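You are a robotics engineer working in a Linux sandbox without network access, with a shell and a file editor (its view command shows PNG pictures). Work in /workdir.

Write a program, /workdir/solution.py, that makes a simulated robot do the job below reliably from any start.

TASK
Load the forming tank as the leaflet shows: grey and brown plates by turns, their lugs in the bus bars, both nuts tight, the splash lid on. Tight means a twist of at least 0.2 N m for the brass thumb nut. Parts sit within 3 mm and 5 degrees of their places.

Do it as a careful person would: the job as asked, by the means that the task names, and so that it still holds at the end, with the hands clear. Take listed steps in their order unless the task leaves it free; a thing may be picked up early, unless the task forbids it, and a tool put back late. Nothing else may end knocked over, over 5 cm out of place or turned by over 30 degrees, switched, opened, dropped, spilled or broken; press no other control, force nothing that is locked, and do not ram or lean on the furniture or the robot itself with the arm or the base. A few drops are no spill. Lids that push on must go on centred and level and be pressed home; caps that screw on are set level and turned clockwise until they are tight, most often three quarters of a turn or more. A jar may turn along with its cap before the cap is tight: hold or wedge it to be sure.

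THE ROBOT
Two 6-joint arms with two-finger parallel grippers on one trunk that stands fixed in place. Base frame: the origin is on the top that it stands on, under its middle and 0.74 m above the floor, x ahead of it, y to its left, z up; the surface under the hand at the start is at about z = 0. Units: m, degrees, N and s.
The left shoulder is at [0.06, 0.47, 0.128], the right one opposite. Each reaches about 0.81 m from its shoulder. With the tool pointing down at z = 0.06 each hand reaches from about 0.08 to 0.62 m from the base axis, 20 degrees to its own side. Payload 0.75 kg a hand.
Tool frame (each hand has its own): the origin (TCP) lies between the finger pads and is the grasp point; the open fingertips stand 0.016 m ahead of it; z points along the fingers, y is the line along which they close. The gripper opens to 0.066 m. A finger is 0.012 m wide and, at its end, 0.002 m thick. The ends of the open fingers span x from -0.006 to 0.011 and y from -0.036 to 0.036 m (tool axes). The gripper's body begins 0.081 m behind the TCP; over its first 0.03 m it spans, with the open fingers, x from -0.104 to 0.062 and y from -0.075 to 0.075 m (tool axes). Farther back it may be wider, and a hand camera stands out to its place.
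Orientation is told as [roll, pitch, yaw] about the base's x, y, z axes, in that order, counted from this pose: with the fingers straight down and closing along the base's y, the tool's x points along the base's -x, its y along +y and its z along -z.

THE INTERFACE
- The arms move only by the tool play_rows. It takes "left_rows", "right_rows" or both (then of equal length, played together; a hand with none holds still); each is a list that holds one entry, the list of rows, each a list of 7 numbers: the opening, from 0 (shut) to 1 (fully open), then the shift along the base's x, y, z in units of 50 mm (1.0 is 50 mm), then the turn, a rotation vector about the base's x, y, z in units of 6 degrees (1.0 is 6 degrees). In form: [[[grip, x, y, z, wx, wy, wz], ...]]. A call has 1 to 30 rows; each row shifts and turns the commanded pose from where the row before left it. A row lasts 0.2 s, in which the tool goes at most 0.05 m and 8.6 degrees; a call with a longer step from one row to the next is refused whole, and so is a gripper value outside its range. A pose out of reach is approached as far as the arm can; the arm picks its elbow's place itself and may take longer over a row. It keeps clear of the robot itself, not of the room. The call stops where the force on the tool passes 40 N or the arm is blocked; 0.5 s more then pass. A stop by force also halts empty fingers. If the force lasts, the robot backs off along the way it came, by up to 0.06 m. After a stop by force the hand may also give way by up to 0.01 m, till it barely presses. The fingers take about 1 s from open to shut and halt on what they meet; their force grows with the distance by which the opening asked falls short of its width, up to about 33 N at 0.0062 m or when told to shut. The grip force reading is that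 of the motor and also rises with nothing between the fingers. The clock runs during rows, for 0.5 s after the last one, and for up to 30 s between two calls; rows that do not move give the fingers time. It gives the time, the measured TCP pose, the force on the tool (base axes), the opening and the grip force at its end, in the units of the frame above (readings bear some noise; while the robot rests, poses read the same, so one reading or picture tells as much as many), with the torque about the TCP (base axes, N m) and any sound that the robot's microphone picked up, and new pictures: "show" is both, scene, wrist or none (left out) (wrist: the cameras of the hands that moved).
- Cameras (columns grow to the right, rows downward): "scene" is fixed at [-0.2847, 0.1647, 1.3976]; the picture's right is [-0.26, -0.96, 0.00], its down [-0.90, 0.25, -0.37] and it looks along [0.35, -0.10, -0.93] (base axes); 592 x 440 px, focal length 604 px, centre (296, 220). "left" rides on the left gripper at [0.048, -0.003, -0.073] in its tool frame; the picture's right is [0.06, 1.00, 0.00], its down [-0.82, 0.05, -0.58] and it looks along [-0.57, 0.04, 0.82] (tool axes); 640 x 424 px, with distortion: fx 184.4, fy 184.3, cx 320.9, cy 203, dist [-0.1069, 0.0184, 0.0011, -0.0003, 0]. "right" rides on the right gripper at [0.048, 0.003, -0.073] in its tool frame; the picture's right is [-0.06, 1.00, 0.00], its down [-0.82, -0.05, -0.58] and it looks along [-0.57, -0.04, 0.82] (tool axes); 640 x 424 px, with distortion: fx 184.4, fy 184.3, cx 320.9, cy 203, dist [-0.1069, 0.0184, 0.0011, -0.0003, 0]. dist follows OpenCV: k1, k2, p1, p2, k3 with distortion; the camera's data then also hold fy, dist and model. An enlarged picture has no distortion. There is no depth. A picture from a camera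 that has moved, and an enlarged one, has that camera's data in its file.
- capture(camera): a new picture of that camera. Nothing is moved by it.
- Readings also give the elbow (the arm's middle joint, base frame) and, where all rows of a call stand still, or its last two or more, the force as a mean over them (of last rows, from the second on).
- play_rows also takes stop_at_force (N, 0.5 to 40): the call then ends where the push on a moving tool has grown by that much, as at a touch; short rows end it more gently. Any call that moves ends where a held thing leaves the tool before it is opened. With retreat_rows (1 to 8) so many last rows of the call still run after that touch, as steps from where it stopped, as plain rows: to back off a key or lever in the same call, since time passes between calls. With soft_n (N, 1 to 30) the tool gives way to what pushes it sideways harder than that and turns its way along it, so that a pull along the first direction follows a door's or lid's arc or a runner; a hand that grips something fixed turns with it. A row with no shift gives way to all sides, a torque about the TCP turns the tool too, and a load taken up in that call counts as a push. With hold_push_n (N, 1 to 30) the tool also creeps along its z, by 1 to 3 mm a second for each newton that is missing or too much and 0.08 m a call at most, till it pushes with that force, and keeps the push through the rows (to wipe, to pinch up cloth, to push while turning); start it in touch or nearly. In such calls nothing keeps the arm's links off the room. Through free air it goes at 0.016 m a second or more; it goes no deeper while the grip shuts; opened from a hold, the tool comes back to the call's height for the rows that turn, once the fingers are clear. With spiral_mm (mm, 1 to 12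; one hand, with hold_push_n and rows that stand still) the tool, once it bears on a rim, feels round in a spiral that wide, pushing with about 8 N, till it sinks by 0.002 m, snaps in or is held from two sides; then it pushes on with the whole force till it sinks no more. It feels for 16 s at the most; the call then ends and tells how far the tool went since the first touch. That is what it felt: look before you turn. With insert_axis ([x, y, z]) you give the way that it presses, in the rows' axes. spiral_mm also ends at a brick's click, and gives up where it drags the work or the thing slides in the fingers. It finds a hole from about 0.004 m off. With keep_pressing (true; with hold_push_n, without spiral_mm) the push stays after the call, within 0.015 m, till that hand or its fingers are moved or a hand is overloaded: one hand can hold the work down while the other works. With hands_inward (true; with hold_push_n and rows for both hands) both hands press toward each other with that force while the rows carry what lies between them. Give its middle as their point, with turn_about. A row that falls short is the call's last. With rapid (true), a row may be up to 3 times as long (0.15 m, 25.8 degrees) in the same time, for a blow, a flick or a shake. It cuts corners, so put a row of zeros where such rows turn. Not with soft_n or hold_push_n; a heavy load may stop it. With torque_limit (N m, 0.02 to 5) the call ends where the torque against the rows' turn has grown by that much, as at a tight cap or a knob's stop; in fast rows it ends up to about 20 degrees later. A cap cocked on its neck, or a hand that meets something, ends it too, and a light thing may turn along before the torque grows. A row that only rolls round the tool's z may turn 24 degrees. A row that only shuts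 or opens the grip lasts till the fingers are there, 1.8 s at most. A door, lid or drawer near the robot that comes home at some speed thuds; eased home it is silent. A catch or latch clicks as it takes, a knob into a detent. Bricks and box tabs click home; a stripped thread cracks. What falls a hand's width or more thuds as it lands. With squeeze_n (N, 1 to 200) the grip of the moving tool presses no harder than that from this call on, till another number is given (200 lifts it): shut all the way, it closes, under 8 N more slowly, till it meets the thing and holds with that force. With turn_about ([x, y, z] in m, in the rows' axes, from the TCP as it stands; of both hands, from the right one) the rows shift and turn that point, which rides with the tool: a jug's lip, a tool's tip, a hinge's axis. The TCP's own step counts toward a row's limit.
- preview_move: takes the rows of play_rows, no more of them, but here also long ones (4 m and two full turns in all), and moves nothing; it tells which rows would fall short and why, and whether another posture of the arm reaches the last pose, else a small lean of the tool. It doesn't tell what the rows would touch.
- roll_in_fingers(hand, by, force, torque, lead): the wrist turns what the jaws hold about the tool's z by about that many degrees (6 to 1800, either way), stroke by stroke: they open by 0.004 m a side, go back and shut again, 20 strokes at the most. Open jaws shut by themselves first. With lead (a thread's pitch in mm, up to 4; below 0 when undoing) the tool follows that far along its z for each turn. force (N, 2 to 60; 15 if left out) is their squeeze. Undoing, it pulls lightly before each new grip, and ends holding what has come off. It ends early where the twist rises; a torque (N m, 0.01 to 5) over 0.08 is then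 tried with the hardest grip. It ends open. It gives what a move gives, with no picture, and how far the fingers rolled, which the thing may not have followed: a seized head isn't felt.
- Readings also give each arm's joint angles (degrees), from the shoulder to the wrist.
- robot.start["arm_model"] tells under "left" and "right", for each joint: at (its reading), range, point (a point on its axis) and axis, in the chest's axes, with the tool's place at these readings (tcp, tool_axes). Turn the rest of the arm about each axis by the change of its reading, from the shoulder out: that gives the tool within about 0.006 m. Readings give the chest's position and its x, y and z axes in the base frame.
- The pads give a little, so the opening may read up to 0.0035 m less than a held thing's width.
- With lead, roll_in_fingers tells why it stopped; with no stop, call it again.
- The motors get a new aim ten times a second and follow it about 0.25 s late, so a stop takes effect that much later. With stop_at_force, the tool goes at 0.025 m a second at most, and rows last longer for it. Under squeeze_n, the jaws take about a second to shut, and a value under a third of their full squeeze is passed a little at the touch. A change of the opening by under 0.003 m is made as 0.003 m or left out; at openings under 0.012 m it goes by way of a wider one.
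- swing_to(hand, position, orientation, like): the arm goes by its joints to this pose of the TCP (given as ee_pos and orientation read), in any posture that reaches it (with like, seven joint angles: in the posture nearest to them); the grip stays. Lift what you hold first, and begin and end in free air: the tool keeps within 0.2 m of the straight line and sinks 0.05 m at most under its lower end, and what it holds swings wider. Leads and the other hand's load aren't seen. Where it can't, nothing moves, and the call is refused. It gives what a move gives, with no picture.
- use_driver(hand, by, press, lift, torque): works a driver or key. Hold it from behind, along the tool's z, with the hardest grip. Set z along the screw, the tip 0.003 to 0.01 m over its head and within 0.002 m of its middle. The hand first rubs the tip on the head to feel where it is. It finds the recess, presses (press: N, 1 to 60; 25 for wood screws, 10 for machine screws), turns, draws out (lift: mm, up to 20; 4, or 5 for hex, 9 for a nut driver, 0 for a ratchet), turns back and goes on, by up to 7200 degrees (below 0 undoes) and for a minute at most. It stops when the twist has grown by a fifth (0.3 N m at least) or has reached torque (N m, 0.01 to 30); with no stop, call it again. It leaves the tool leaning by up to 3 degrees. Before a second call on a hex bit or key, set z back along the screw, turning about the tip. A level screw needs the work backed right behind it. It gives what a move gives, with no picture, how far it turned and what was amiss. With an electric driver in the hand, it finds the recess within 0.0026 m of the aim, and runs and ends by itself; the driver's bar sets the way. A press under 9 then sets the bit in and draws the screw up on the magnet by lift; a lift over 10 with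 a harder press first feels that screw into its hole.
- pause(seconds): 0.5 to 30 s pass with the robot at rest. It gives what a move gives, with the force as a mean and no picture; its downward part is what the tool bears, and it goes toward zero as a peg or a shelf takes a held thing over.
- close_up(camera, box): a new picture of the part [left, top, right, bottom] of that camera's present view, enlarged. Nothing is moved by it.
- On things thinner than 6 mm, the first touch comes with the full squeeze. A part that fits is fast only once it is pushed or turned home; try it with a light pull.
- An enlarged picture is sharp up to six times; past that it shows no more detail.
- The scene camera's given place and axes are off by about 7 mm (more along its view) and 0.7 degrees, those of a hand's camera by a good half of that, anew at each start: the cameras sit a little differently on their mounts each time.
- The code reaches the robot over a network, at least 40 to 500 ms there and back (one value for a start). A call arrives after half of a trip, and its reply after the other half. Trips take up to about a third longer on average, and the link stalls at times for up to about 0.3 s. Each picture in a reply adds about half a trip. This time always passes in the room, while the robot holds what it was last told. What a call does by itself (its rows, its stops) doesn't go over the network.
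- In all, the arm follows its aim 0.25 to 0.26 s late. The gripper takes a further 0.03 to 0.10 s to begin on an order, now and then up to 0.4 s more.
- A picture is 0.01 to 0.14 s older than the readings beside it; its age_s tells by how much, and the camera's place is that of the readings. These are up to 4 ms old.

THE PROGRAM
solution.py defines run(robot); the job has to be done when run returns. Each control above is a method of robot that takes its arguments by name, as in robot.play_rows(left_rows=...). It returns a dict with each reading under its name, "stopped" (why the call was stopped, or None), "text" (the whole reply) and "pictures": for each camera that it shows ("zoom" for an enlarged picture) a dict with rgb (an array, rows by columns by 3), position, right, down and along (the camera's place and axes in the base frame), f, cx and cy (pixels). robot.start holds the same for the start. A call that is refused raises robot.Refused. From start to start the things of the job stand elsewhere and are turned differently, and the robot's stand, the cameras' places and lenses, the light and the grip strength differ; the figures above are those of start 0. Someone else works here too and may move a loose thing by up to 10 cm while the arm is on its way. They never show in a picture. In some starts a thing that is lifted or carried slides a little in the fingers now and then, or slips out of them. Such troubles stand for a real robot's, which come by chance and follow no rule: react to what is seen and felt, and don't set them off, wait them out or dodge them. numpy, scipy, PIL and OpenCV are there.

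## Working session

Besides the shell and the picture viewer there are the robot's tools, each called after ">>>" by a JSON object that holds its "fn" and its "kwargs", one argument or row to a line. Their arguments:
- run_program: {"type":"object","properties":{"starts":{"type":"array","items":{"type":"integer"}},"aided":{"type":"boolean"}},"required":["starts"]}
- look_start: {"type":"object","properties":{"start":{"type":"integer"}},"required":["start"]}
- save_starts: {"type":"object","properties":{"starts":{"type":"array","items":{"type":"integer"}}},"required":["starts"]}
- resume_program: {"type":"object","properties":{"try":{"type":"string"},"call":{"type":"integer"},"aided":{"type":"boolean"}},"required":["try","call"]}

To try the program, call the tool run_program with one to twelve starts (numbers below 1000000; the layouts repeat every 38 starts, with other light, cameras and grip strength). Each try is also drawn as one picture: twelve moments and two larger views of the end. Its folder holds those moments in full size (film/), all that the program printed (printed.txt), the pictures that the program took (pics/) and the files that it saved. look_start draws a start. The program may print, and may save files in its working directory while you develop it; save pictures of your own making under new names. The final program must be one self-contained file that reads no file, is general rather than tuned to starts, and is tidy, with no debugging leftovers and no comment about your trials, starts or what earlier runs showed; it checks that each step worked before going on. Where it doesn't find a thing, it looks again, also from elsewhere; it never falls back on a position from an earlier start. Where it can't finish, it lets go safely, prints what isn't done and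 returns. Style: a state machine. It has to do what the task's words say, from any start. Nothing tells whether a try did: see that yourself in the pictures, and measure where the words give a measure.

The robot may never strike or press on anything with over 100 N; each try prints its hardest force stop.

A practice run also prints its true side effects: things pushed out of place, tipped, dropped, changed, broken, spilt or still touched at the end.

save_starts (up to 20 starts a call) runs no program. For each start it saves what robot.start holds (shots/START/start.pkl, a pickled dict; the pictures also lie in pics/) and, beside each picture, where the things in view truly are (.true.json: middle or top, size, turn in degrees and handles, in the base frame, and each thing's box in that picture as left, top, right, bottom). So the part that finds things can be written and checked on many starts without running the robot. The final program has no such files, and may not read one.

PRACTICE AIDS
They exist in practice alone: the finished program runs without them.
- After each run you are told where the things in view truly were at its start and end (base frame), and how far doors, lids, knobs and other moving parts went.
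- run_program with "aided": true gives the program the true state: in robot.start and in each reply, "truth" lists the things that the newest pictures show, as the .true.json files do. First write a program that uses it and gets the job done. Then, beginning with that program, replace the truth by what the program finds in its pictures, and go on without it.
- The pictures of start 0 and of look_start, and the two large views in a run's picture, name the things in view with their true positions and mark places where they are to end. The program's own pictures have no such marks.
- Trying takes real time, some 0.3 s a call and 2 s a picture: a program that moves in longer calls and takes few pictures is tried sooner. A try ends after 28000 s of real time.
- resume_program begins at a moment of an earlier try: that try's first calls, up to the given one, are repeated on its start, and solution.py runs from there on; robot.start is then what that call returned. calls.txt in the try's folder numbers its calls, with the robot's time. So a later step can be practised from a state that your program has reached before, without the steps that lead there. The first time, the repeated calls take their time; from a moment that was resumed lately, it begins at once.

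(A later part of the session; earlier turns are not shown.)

```bash
cd /workdir && sed -n 420,790p p3.py
```

```text
    def lower(part, goal, z):
        part.holder.go(at_height(goal, z) @ inv(part.in_hand), step=.007, touching=True)
        print('lower', round(z / MM), (gap(part.pose(), at_height(goal, z)) / UNIT).round(1), part.holder.force)  #D

    def enter(self, move, mouth):
        """Pass the held part through a narrow opening, and see that it went in. Later trials aim a little aside."""
        part = move.part
        for _ in range(4):
            goal = shifted(move.goal, *TRIAL_SHIFTS[move.trials % len(TRIAL_SHIFTS)])
            self.line_up(part, at_height(goal, mouth + 5 * MM))
            self.lower(part, goal, mouth - 11 * MM)
            self.watch(part, apply(part.pose(), part.bounds(25 * MM)))
            miss = gap(part.pose(), at_height(move.goal, mouth)) / UNIT
            depth = mouth - apply(part.pose(), part.bounds(0)[::2])[:, 2].max()
            print('entered', miss.round(1), round(-depth / MM, 1))  #D
            if depth > min(4.5 * MM, (mouth - goal[2, 3] - part.rest) / 2) and abs(miss[:2]).max() < 4:
                return
            move.trials += 1
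            move.arm.go(shifted(move.arm.tool, z=mouth + 6 * MM - part.pose()[2, 3]), step=.01)
        raise Trouble(f'the {part.name} does not go in')

    def draw_out(self, part):
        """Slide a part from under the overhanging foot of an arm."""
        points = apply(part.T, part.shape.edges[:, 0])[:, :2]
        for foot in apply(inv(self.calibration.station()), [(.06, .47, 0), (.06, -.47, 0)])[:, :2]:
            nearest = min(points - foot, key=np.linalg.norm)
            reach = np.linalg.norm(nearest)
            if reach < FOOT_RADIUS:
                part.T = shifted(part.T, *nearest * (FOOT_RADIUS / reach - 1), 2 * MM)
                part.holder.go(part.T @ inv(part.in_hand), step=.01, touching=True)

    # ------------------------------------------------------------ states: each returns the next one

    def find_tank(self):
        """Find the tank and the leaflet, and with them how far off each arm's readings are."""
        x, y = ((.29, .15), (.24, .12), (.33, .22))[self.setbacks() % 3]
        for arm in self.arms:
            arm.go(at_height(arm.tool, .3), inv(self.calibration.station()) @ hand_pose((x, arm.side * y, .3)))
        views = [arm.view() for arm in self.arms]
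        for arm, view in zip(self.arms, views):
            view.T = arm.tool @ arm.mount
            arm.table = view.table = table_tint(view)
            arm.mount = inv(Fit([view], finger_edges(arm.width), arm.tool, (3.5, 3.5, 3.5, .3, .3, .3)).T) @ view.T
            view.T, view.screen = arm.tool @ arm.mount, self.hands()
            tank, top = Plan(view, PEDESTAL_TOP).tank(), pose((0, 0, PEDESTAL_TOP))
            fit = Fit([view], self.scenery(), tank @ top, (6, 10, 15, 4, 4, 3), inv(top), search=30000)
            if fit.score < .5:
                raise Trouble(f'the {arm.name} hand does not see the tank')
            arm.found_at(inv(fit.T) @ arm.tool, fit.spread)
            view.T = arm.tool @ arm.mount
            view.screen = FIXTURES + hand_shape(arm.width).at(arm.tool).grown(2 * MM)
        fit = Fit(views, LEAFLET, pose((.25, 0, 0), turn(90)), (80, 40, 2, .5, .5, 10), search=20000)
        print('leaflet', np.round(fit.scores, 2), (fit.T[:3, 3] / MM).round(), angles(fit.T[:3, :3]).round())  #D
        self.leaflet = LEAFLET.at(fit.T).grown(5 * MM) if fit.score > .3 else Shape()
        return self.choose

    def count_plates(self):
        """See that each slot of a rack holds a plate, and which way its lug stands."""
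        colour, views = self.uncounted[0], []
        arm = self.arms[colour == 'brown']
        self.stand_by(self.other(arm))
        for y in (.36, .29):
            self.travel(arm, hand_pose((0, arm.side * y, .2), -90 * arm.side))
            view = self.look(arm)
            for loose in 'blue', 'red', 'green', 'brass':
                self.spot(loose, view)
            views.append(self.look(arm, apply(RACKS[colour][0], box(-50, 50, -90, 90, 0, 115) * MM)))
        plates = [p for p in self.parts if p.colour == colour]
        for plate in plates:
            plate.T = self.measure(plate, views, (.7, 1, .5, 2, .5, .7)).T
        for plate in plates:
            self.orient(plate, views)
        for plate in plates:
            score = self.measure(plate, views, (.7, 1, .5, 1, .5, .7)).score
            print('count', round(score, 2), round(plate.cover(views, plate.T), 2))  #D
            plate.loose = False
            if score < .45 or plate.cover(views, plate.T) < .5:
                plate.forget()
        self.uncounted.remove(colour)
        return self.choose

    def find_plate(self):
        """Look round the spot where a plate was last known, and find how it rests now."""
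        plate, views = next(p for p in self.parts if isinstance(p, Plate) and p.T is None), []
        region = apply(at_height(pose(plate.last[:3, 3]), 0), box(-70, 70, -90, 90, 0, 130) * MM)
        aside = (0, -.04, .03)[self.setbacks() % 3]
        for arm in self.arms:
            y = arm.side * plate.last[1, 3]
            for behind in (.11, .05) * bool(y > -.1):
                self.stand_by(self.other(arm))
                self.stand_by(arm, hand_pose((aside, arm.side * (np.clip(y, .17, .33) + behind), .2), -90 * arm.side))
                views.append(self.look(arm, region))
        plate.shape = PLATE_BODY
        fits = [self.measure(plate, views, sigma, T=T) for T, sigma in self.landings(plate)]
        fits = [f for f in fits if f.score > .45 and plate.cover(views, f.T) > .5]
        for f in sorted(fits, key=lambda f: -f.score)[:4]: print('  landing', round(f.score, 2), round(plate.cover(views, f.T), 2), (f.T[:3, 3] / MM).round(), angles(f.T[:3, :3]).round())  #D
        if not fits:
            raise Trouble(f'the {plate.name} is not found')
        plate.T, plate.loose = max(fits, key=lambda f: f.score + plate.cover(views, f.T) / 2).T, False
        self.orient(plate, views)
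        plate.seated = any(p.colour == plate.colour and is_home(plate.T, p.T) for p in self.places)
        return self.choose

    def choose(self):
        """Decide what to do next, and with which arm and grip."""
        place = self.next_place()
        if place is None:
            return self.finish
        if self.uncounted:
            return self.count_plates
        if any(isinstance(p, Plate) and p.T is None for p in self.parts):
            return self.find_plate
        there = self.occupant(place)
        if there and there.seated:
            place.done = not isinstance(there, Nut)
            return self.choose if place.done else self.tighten
        taken = [self.occupant(p) for p in self.places if p.done]
        parts = [p for p in self.parts if p.colour == place.colour and p not in taken and p.T is not None]
        if not parts:
            return self.search
        parts = [there] if there else parts
        moves = [m for m in (self.plan(p, place) for p in parts) if m]
        moves = moves or [m for m in (self.plan_relay(p, place) for p in parts[:2]) if m]
        if not moves:
            parts[self.setbacks() % len(parts)].forget()
            raise Trouble(f'no grip leads to the {place.name}')
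        self.move = m = min(moves, key=lambda m: m.cost)
        print('MOVE', m.arm.name, m.part.name, '->', m.place.name, round(m.cost, 1), angles((m.goal @ m.grasp)[:3, :3] @ DOWN).round(), m.spin, m.opening)  #D
        return self.fetch

    def search(self):
        """Look over the table from one lookout after another for the part that is due, and last at its place."""
        place = self.next_place()
        part = next(p for p in self.parts if p.colour == place.colour and p.T is None)
        lookouts = self.lookouts(part)
        for whole in True, False:
            for arm, T in lookouts[:4] if whole else lookouts:
                self.stand_by(self.other(arm))
                self.stand_by(arm, T)
                if self.spot(part.colour, self.look(arm), whole):
                    return self.choose
        for arm in self.arms:
            self.stand_by(arm)
        part.T = shifted(place.T, z=part.rest)
        fit = self.measure(part, self.survey(part), (2, 2, 8, 2, 3, 2))
        if fit.score < .65:
            self.lose(part, 'is not found')
        part.T, part.loose, part.seated = fit.T, False, is_home(fit.T, part.T)
        return self.choose

    def fetch(self):
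        """Look at the part once more from close above, and grip it."""
        arm, part, grasp = self.move.arm, self.move.part, self.move.grasp
        self.stand_by(self.other(arm))
        expected = part.T @ pose(R=turn(self.move.spin))
        arm.opening = max(self.move.opening, 40 * part.loose) * MM
        self.travel(arm, raised(expected, 48) @ grasp)
        if part.loose:
            for _ in range(3):
                before = part.T
                if not self.confirm(part, self.look(arm)):
                    self.lose(part, 'is gone from where it lay')
                if np.linalg.norm(gap(part.T, before)[:2]) < 4 * MM:
                    break
        else:
            view = self.look(arm, apply(part.T, part.bounds(0) + box(-10, 10, -70, 70, 0, 0) * MM))
            fit = self.measure(part, [view], (.7, 1, .5, 1.5, .5, .7))
            if fit.score > .5:
                part.T = fit.T
        period = 360 / len(part.turns) if not isinstance(part, Nut) else 1
        yaw = angles(expected[:3, :3])[0]
        yaw += wrap(angles(part.T[:3, :3])[0] - yaw, period)
        pinch = apply(grasp, PINCH)
        part.T = part.T @ pose(R=turn(yaw - angles(part.T[:3, :3])[0]))
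        taken = part.T if part.T[2, 2] < .996 else pose(apply(part.T, pinch), turn(yaw)) @ pose(-pinch)
        pick = self.move.pick = taken @ grasp
        arm.opening = self.move.opening * MM
        self.failed_picks.append((arm, pick))
        arm.settle(raised(taken, 22) @ grasp, (2, 2, 6), PINCH, 2)
        if not (arm.go(raised(taken, 2) @ grasp, step=.012) and arm.tool[2, 3] < pick[2, 3] + 9 * MM):
            raise Trouble(f'the fingers do not get down to the {part.name}')
        arm.settle(pick, (1.5, 1.5, 1.8), PINCH, 1.5)
        arm.grip(0, squeeze_n=200)
        print('grip', arm.width, (gap(arm.tool, pick) / UNIT).round(1))  #D
        part.in_hand, part.holder, part.seated = pinched(inv(arm.tool) @ part.T), arm, False
        if not part.is_held():
            self.lose(part, 'was missed by the fingers')
        self.failed_picks.pop()
        self.draw_out(part)
        return self.carry

    def carry(self):
        arm, part, place = self.move.arm, self.move.part, self.move.place
        way = [T @ inv(part.in_hand) for T in self.way_in(part, place, self.move.goal, arm)]
        height = part.carrying_height()
        free = height if in_tank(part.T) else 50 * MM
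        if part.pose()[2, 3] < free and not arm.go(at_height(part.pose(), free) @ inv(part.in_hand), step=.015, touching=True):
            self.feel(part)
            raise Trouble(f'the {part.name} does not come up')
        self.travel(arm, *way, height=height)
        return self.insert

    def insert(self):
        part, goal = self.move.part, self.move.goal
        if isinstance(part, (Bar, Lid)):
            watcher = self.other(self.move.arm)
            self.stand_by(watcher, hand_pose((goal[0, 3] + .03, watcher.side * .22, .24)))
        for mouth in self.move.place.mouths:
            self.enter(self.move, mouth)
        if isinstance(part, Plate):
            self.lower(part, goal, goal[2, 3] + self.headroom(part, goal, inv(part.in_hand), part.leaving) - 1 * MM)
        self.feel(part)
        return self.release

    def release(self):
        arm, part = self.move.arm, self.move.part
        arm.grip(part.leaving * MM)
        part.holder, part.T, part.loose = None, shifted(self.move.goal, z=part.rest), False
        arm.go(shifted(arm.tool, z=40 * MM), step=.015, touching=True)
        arm.opening = FULL_OPENING
        self.travel(arm, shifted(arm.tool, z=10 * MM))
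        return self.check

    def check(self):
        part = self.move.part
        views = self.survey(part)
        fit = self.measure(part, views, (1, 1, 4, 1, 2, 1))
        print('CHECK', np.round(fit.scores, 2), (gap(fit.T, part.T) / UNIT).round(1))  #D
        if isinstance(part, Plate): print('lug', round(self.lug_evidence(part, views), 2), round(part.cover(views, fit.T), 2))  #D
        if fit.score < .4 or isinstance(part, Plate) and self.lug_evidence(part, views) < 0:
            self.lose(part, 'is not seen at its place')
        part.seated = is_home(fit.T, part.T)
        if not part.seated:
            part.T = fit.T
            raise Trouble(f'the {part.name} has not gone home')
        return self.choose

    def tighten(self):
        """Run the nut down its stud in strokes of the wrist, then twist it tight with the full grip."""
        place = self.next_place()
        nut, arm = self.occupant(place), self.arms[bool(place.T[1, 3] < 0)]
        self.stand_by(self.other(arm))
        yaw = STROKE / 2 - arm.side * arm.joints(hand_pose(place.T[:3, 3]))[0]

        def grasp():
            return hand_pose((*place.T[:2, 3], nut.T[2, 3] + 21.5 * MM), yaw)

        def height():
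            fit = self.measure(nut, self.survey(nut), (.5, .5, 3, 1, 1, .1))
            print('nut', np.round(fit.scores, 2), (gap(fit.T, place.T) / UNIT).round(1))  #D
            if fit.score < .35:
                raise Trouble('the nut is not seen on its stud')
            nut.T = at_height(place.T, fit.T[2, 3])
            return nut.T[2, 3] - place.T[2, 3]

        arm.opening = nut.leaving * MM
        self.travel(arm, shifted(grasp(), z=20 * MM))
        height()
        for stroke in range(16):
            arm.settle(grasp(), (1.2, 1.2, 2), PINCH, 1.5)
            arm.grip(0, squeeze_n=10)
            free = arm.roll(STROKE, torque_limit=.1)
            print('stroke', free, arm.width, arm.torque, arm.q[5])  #D
            arm.grip(nut.leaving * MM, squeeze_n=200)
            arm.roll(-STROKE / 2 + arm.side * arm.q[5])
            nut.T = shifted(nut.T, z=-free * THREAD_PITCH * STROKE / 360)
            if (not free or stroke % 3 == 2) and height() < 1.5 * MM and not free:
                break
        else:
            raise Trouble('the nut does not run down')
        arm.settle(grasp(), (1.2, 1.2, 2), PINCH, 1.5)
        arm.grip(0)
        for _ in range(25):
            arm.roll(3)
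            print('twist', arm.width, arm.torque, arm.q[5])  #D
            place.done = abs(arm.torque) >= TIGHT
            if place.done:
                break
        arm.grip(nut.leaving * MM)
        arm.go(shifted(arm.tool, z=30 * MM), step=.015, touching=True)
        if not place.done:
            raise Trouble('the nut does not get tight')
        return self.choose

    def recover(self):
        """After a trouble, try again with a part that is still held; otherwise get the hands clear and plan anew."""
        move, tired = self.move, self.setbacks() >= PATIENCE
        if move and move.part.holder:
            self.feel(move.part)
            move.retries += 1
            return self.put_back if tired or move.part.loose and move.retries > 1 else self.carry
        if not self.leaflet:
            return None if tired else self.find_tank
        for arm in self.arms[::move.arm.side if move else 1]:
            if move and arm.opening < move.part.leaving * MM:
                arm.grip(move.part.leaving * MM)
            self.stand_by(arm)
        return None if tired else self.choose

    def put_back(self):
        """Set the held part down as it was taken."""
        arm, part = self.move.arm, self.move.part
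        lift = (self.move.place.mouths[0] if in_tank(part.T) else RACK_RIM) + 5 * MM - part.T[2, 3]
        self.travel(arm, shifted(self.move.pick, z=lift))
        arm.settle(shifted(self.move.pick, z=lift), (.8, .8, 3), part.in_hand[:3, 3])
        arm.go(self.move.pick, step=.007, touching=True)
        arm.grip(self.move.opening * MM)
        part.holder = None
        return self.recover

    def finish(self):
        for arm in self.arms:
            self.stand_by(arm)

    # ------------------------------------------------------------ troubles

    @staticmethod
    def lose(part, why):
        part.forget()
        raise Trouble(f'the {part.name} {why}')

    def feel(self, part):
        if not part.is_held():
            self.lose(part, 'has slipped from the fingers')

    def setbacks(self):
        return self.troubles.count(self.next_place())

    def run(self, state=None):
        state = state or self.find_tank
        while state:
            try:
                state = state()
            except (Trouble, self.robot.Refused) as trouble:
                print('Trouble:', trouble)
                self.troubles.append(self.next_place())
                state = self.recover if self.setbacks() < PATIENCE + 3 else None
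        left = [place.name for place in self.places if not place.done]
        print('Not done: ' + ', '.join(left) if left else 'The tank is loaded.')


def is_home(T, goal):
    miss = abs(gap(T, goal) / UNIT)
    return miss[:3].max() < 2.8 and miss[3:].max() < 2.5


def rack_slots(colour):
    rack, slots = RACKS[colour]
    return [rack @ pose((0, (k - (slots - 1) / 2) * RACK_PITCH, RACK_FLOOR)) for k in range(slots)]


def in_tank(T):
    return abs(T[0, 3]) < .05 and abs(T[1, 3]) < .11


def pinched(in_hand):
    """A part's pose in the hand once the fingers have drawn it flat into their middle."""
    normal = in_hand[:3, 1] * np.sign(in_hand[1, 1])
    T = pose(PINCH) @ twist(np.r_[0, 0, 0, np.degrees(np.cross(normal, (0, 1, 0)))]) @ pose(-PINCH) @ in_hand
    return shifted(T, y=-T[1, 3])


def run(robot):
    Job(robot).run()
```

```bash
cd /workdir && cat p1.py
```

```text
"""Load the forming tank: plates, bus bars, thumb nuts and splash lid.

The arms are soft and their readings are some degrees off, so all fine work goes by sight. Edge models
of the parts are fitted to the hand cameras' pictures: the tank tells where a hand truly is, and the idle
hand watches from the side while a part is lined up. Poses are 4x4 matrices in the tank's frame (origin on
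the table under its middle, x from the red to the blue side), in m; the parts' drawings are in mm.
"""
import cv2
import numpy as np
from scipy.spatial import ConvexHull
from scipy.spatial.transform import Rotation

MM = 0.001
UNIT = np.array([MM, MM, MM, 1, 1, 1])


# ---------------------------------------------------------------- poses

def pose(p=(0, 0, 0), R=None):
    T = np.eye(4)
    T[:3, 3] = p
    if R is not None:
        T[:3, :3] = R
    return T


def turn(yaw=0.0, pitch=0.0, roll=0.0):
    return Rotation.from_euler('ZYX', [yaw, pitch, roll], degrees=True).as_matrix()


def angles(R):
    return Rotation.from_matrix(R).as_euler('ZYX', degrees=True)


def rotvec(R):
    return Rotation.from_matrix(R).as_rotvec(degrees=True)


def inv(T):
    return pose(-T[:3, :3].T @ T[:3, 3], T[:3, :3].T)


def apply(T, P):
    return np.asarray(P, float) @ T[:3, :3].T + T[:3, 3]


def twist(x):
    """The pose for a shift (m) and a rotation vector (degrees)."""
    return pose(x[:3], Rotation.from_rotvec(x[3:], degrees=True).as_matrix())


def gap(A, B):
    """Shift and rotation vector that take pose B to pose A."""
    return np.r_[A[:3, 3] - B[:3, 3], rotvec(A[:3, :3] @ B[:3, :3].T)]


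def nudged(T, x):
    """The pose that differs from T by the gap x."""
    return pose(T[:3, 3] + x[:3], twist(x)[:3, :3] @ T[:3, :3])


def shifted(T, x=0.0, y=0.0, z=0.0):
    return pose((x, y, z)) @ T


def raised(T, mm):
    return T @ pose((0, 0, mm * MM))


def at_height(T, z):
    return shifted(T, z=z - T[2, 3])


def wrap(angle, period=360.0):
    return (angle + period / 2) % period - period / 2


# ---------------------------------------------------------------- edge models

def box(x0, x1, y0, y1, z0, z1):
    return np.array([[x, y, z] for x in (x0, x1) for y in (y0, y1) for z in (z0, z1)], float)


def post(x, y, rings, sides=12):
    a = np.arange(sides) * 2 * np.pi / sides
    return np.vstack([np.c_[x + r * np.cos(a), y + r * np.sin(a), np.full(sides, z)] for r, z in rings])


def ring(x, y, z, radius):
    corners = post(x, y, [(radius, z)], 16)
    return list(zip(corners, np.roll(corners, 1, 0)))


class Shape:
    """Convex solids and marks on them, with points sampled along all edges.

    A row of `edges` holds a point, the edge's direction and the normals of the two faces that meet there.
    """

    def __init__(self, solids=(), marks=(), spacing=3.0):
        self.hulls, rows = [], []

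        def sample(a, b, n1, n2):
            length = np.linalg.norm(b - a)
            n = max(1, round(length / (spacing * max(1, np.sqrt(length / 25)))))
            rows.extend([(a + (b - a) * t) * MM, (b - a) / length, n1, n2] for t in (np.arange(n) + .5) / n)

        for corners in solids:
            hull = ConvexHull(corners)
            normals = hull.equations[:, :3]
            self.hulls.append(np.unique(hull.equations.round(5), axis=0) * [1, 1, 1, MM])
            for i, k in np.argwhere(hull.neighbors > np.arange(len(normals))[:, None]):
                j = hull.neighbors[i, k]
                if spacing and normals[i] @ normals[j] < 0.9995:
                    sample(*corners[np.delete(hull.simplices[i], k)], normals[i], normals[j])
        for (a, b), normal in marks:
            sample(np.array(a, float), np.array(b, float), normal, normal)
        self.edges = np.array(rows, float).reshape(-1, 4, 3)

    def at(self, T):
        moved = Shape()
        moved.edges = self.edges @ T[:3, :3].T
        moved.edges[:, 0] += T[:3, 3]
        moved.hulls = [planes @ inv(T) for planes in self.hulls]
        return moved

    def __add__(self, other):
        both = Shape()
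        both.edges = np.concatenate([self.edges, other.edges])
        both.hulls = self.hulls + other.hulls
        return both

    def grown(self, margin):
        bigger = Shape()
        bigger.hulls = [planes - (0, 0, 0, margin) for planes in self.hulls]
        return bigger

    def distance(self, other):
        """Roughly how far the other shape's edges stay from these solids; below zero where they cut in."""
        points = other.edges[:, 0]
        return min((points @ planes[:, :3].T + planes[:, 3]).max(1).min() for planes in self.hulls)

    def hides(self, eye, points):
        """Which of the points lie in or behind one of the solids."""
        if not self.hulls or not len(points):
            return np.zeros(len(points), bool)
        planes = np.vstack(self.hulls).astype(np.float32)
        first = np.cumsum([0] + [len(h) for h in self.hulls[:-1]])
        near = planes[:, :3] @ eye.astype(np.float32) + planes[:, 3]
        far = points.astype(np.float32) @ planes[:, :3].T + planes[:, 3]
        t = near / np.where(near == far, 1e-9, near - far)
        enter = np.maximum.reduceat(np.where(near > 0, np.where(far > 0, 2, t), 0), first, axis=1)
        leave = np.minimum.reduceat(np.where((near <= 0) & (far > 0), t, 1), first, axis=1)
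        return (enter < leave).any(1)


# ---------------------------------------------------------------- pictures and fitting

class View:
    """A picture, the camera's pose, the table's tint in it, and what stands in front of the things looked for."""

    def __init__(self, picture):
        self.rgb = picture['rgb']
        self.f, self.centre = picture['f'], np.array([picture['cx'], picture['cy']])
        self.dist = picture.get('dist')
        self.size = np.array(self.rgb.shape[1::-1])
        axes = np.array([picture['right'], picture['down'], picture['along']]).T
        self.given = pose(picture['position'], Rotation.from_matrix(axes).as_matrix())
        self.T = self.given
        self.screen = self.hands = Shape()
        self.table = self._tints = self._gradients = self._edge_maps = None

    def project(self, points):
        C = apply(inv(self.T), points)
        xy = C[..., :2] / np.maximum(C[..., 2:], 1e-4)
        if self.dist is not None:
            k1, k2, p1, p2, k3 = self.dist
            x, y = xy[..., 0], xy[..., 1]
            r2 = x * x + y * y
            gain = 1 + r2 * (k1 + r2 * (k2 + r2 * k3))
            xy = np.stack([x * gain + 2 * p1 * x * y + p2 * (r2 + 2 * x * x),
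                           y * gain + p1 * (r2 + 2 * y * y) + 2 * p2 * x * y], -1)
        return self.centre + self.f * xy

    def shows(self, points, margin=4):
        C = apply(inv(self.T), points)
        uv = self.project(points)
        ahead = (C[..., 2] > 0.015) & (np.hypot(C[..., 0], C[..., 1]) < 2.2 * C[..., 2])
        return ahead & (uv > margin).all(-1) & (uv < self.size - 1 - margin).all(-1)

    def gradients(self):
        if self._gradients is None:
            smooth = cv2.GaussianBlur(np.log(self.rgb.astype(np.float32) + 40), (0, 0), 0.9)
            self._gradients = [cv2.Sobel(smooth, -1, *d, ksize=3, scale=1 / 8) for d in ((1, 0), (0, 1))]
        return self._gradients

    def tints(self):
        """Red and blue against green, as logarithms: much the same in light and shade."""
        if self._tints is None:
            log = np.log(cv2.GaussianBlur(self.rgb.astype(np.float32), (0, 0), .8) + 8)
            self._tints = log[..., [0, 2]] - log[..., 1:2]
        return self._tints

    def edge_maps(self):
        """For each of eight directions, how near a pixel is to an edge that runs that way."""
        if self._edge_maps is None:
            maps = []
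            for a in np.arange(8, dtype=np.float32) * np.float32(np.pi / 8):
                e = edge_strength(*self.gradients(), np.cos(a), np.sin(a))
                e = cv2.GaussianBlur(cv2.dilate(e / (e + FAINT_EDGE), np.ones((3, 3))), (0, 0), 1.5)
                maps.append(e - 0.7 * cv2.blur(e, (25, 25)))
            self._edge_maps = np.array(maps)
        return self._edge_maps

    def colours(self, points):
        """The tints, as against the table's, at those of the points that show."""
        points = points[self.shows(points)]
        u, v = self.project(points[~self.screen.hides(self.T[:3, 3], points)]).round().astype(int).T
        return self.tints()[v, u] - self.table

    def outline(self, shape, T):
        """The edge points that show when the shape has pose T: their places on it, and their directions."""
        P, D, n1, n2 = shape.edges.transpose(1, 0, 2)
        eye = apply(inv(T), self.T[:3, 3])
        sight = (eye - P) / np.linalg.norm(eye - P, axis=1)[:, None]
        front1, front2, bend = (sight * n1).sum(1) >= 0, (sight * n2).sum(1) >= 0, (n1 * n2).sum(1)
        drawn = (front1 ^ front2) | (front1 & ((bend < 0.8) | (bend > 0.9999)))
        i = np.flatnonzero(drawn & (np.abs((sight * D).sum(1)) < 0.992) & self.shows(apply(T, P)))
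        outside = P[i] + 0.15 * MM * (n1[i] + n2[i])
        i = i[~shape.hides(eye, outside) & ~self.screen.hides(self.T[:3, 3], apply(T, outside))]
        uv, normal = self.trace(T, P[i], D[i])
        i = i[np.unique(np.c_[uv // 4, abs(normal[:, 0]) > .7], axis=0, return_index=True)[1]]
        return P[i], D[i]

    def trace(self, T, P, D):
        """Pixels and edge normals of an outline."""
        uv = self.project(apply(T, P))
        along = self.project(apply(T, P + MM * D)) - uv
        along /= np.linalg.norm(along, axis=1)[:, None] + 1e-12
        return uv, along[:, ::-1] * [-1, 1]

    def edges_near(self, uv, normal, reach):
        """Offsets (pixels along each normal) and weights of the four best edges near each point."""
        steps = np.arange(-reach, reach + .01, .5)
        line = uv[:, None] + steps[:, None] * normal[:, None]
        along = (normal[:, ::-1] * [1, -1])[:, None]
        gx, gy = [sum(cv2.remap(g, (line + d * along).astype(np.float32), None, cv2.INTER_LINEAR)
                      for d in (-2, 0, 2)) / 3 for g in self.gradients()]
        e = np.sqrt(edge_strength(gx, gy, normal[:, 0, None, None], normal[:, 1, None, None]))
        before, here, after = e[:, :-2], e[:, 1:-1], e[:, 2:]
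        peak = (here > before) & (here >= after)
        offset = steps[1:-1] + .25 * (before - after) / np.where(peak, before - 2 * here + after, -1)
        weight = peak * here ** 2 / (here ** 2 + FAINT_EDGE)
        best = np.argsort(-weight * np.exp(-.5 * (offset / reach) ** 2), axis=1)[:, :4]
        return np.take_along_axis(offset, best, 1), np.take_along_axis(weight, best, 1)


FAINT_EDGE = 0.015 ** 2


def edge_strength(gx, gy, nx, ny):
    across, along = gx * nx + gy * ny, gy * nx - gx * ny
    return np.maximum((across * across - 3 * along * along).sum(-1), 0)


class Fit:
    """The pose A * twist(x) * B at which a shape's edges best match the views.

    sigma (three in mm, three in degrees) tells how far x may be from zero. `score` is the share of the
    outline that was found, `count` its number of points, and `spread` the uncertainty that is left.
    """

    def __init__(self, views, shape, A, sigma, B=np.eye(4), search=1500):
        self.A, self.B = A, B
        self.sigma = np.array(sigma, float) * UNIT
        self.x, self.score, self.count, self.spread = np.zeros(6), 0.0, 0, np.array(sigma, float)
        self.scores = [0.0] * len(views)  #D
        if self.look(views, shape):
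            starts = [self.x] + (self.search(search) if search else [])
            self.x = max((self.refine(x, (4, 2, 1)) for x in starts),
                         key=lambda r: r[1].mean() - .002 * ((r[0] / self.sigma) ** 2).sum())[0]
            if self.look(views, shape):
                self.x, found, cov = self.refine(self.x, (1.5, .8))
                self.score, self.count = found.mean(), len(found)
                self.spread = np.sqrt(np.diag(cov)) * sigma
                parts = np.split(found, np.cumsum([len(P) for _, P, _ in self.outlines])[:-1])  #D
                by_view = {view: part.mean() for (view, _, _), part in zip(self.outlines, parts)}  #D
                self.scores = [by_view.get(view, 0.0) for view in views]  #D
        self.T = self.pose(self.x)

    def pose(self, x):
        return self.A @ twist(x) @ self.B

    def look(self, views, shape):
        outlines = [(view, *view.outline(shape, self.pose(self.x))) for view in views]
        self.outlines = [o for o in outlines if len(o[1]) >= 8]
        return bool(self.outlines)

    def search(self, count):
        """A few distinct, promising values of x, found by breeding random ones."""
        rng = np.random.default_rng(0)
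        samples = []
        for view, P, D in self.outlines:
            some = rng.permutation(len(P))[:200]
            normal = view.trace(self.pose(self.x), P[some], D[some])[1]
            direction = np.round(np.arctan2(normal[:, 1], normal[:, 0]) * 8 / np.pi).astype(int) % 8
            samples.append((view, apply(self.B, P[some]), direction))

        def pixels(X, view, P):
            R = self.A[:3, :3] @ Rotation.from_rotvec(X[:, 3:], degrees=True).as_matrix()
            return view.project(P @ R.transpose(0, 2, 1) + apply(self.A, X[:, None, :3]))

        def best(X, n):
            merit = -.002 * len(samples) * ((X / self.sigma) ** 2).sum(1)
            for view, P, direction in samples:
                uv = pixels(X, view, P).round()
                inside = uv.clip(0, view.size - 1).astype(int)
                hits = view.edge_maps()[direction, inside[..., 1], inside[..., 0]]
                merit += (hits * (inside == uv).all(-1)).mean(1)
            return X[np.argsort(-merit)[:n]]

        X = rng.normal(size=(count, 6)) * self.sigma
        for spread in (.45, .3, .2, .12, .07):
            X = best(X, count // 25)
            X = np.vstack([X, np.repeat(X, 12, 0) + rng.normal(size=(12 * len(X), 6)) * self.sigma * spread])
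        X = best(X, count // 10)
        places = np.concatenate([pixels(X, view, P[:30]) for view, P, _ in samples], 1)
        kept = []
        for k in range(len(X)):
            if all(np.abs(places[k] - places[j]).mean() > 2 for j in kept):
                kept.append(k)
        return list(X[kept[:4]])

    def refine(self, x, widths):
        """Draw the outline onto nearby edges, letting each point choose among them ever more narrowly."""
        for width in widths:
            traces = [(view, P, *view.trace(self.pose(x), P, D)) for view, P, D in self.outlines]
            near = [view.edges_near(uv, normal, max(3, 2.5 * width)) for view, _, uv, normal in traces]
            offset, weight = map(np.vstack, zip(*near))
            J = np.array([np.concatenate([((view.project(apply(self.pose(x + d), P)) - uv) * normal).sum(1)
                                          for view, P, uv, normal in traces])
                          for d in np.diag(self.sigma * 1e-3)]).T / 1e-3
            step = np.zeros(6)
            for _ in range(6):
                miss = offset - (J @ step)[:, None]
                belief = weight * np.exp(-.5 * (miss / width) ** 2)
                trust = 1 / (belief.sum(1) + .25) / (2 * max(width, 1)) ** 2
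                H = (J.T * (trust * belief.sum(1))) @ J + np.eye(6)
                step += np.linalg.solve(H, J.T @ (trust * (belief * miss).sum(1)) - x / self.sigma - step)
            x = x + step * self.sigma
        found = (weight * np.exp(-.5 * (offset - (J @ step)[:, None]) ** 2)).max(1)
        return x, found, np.linalg.inv(H)
```

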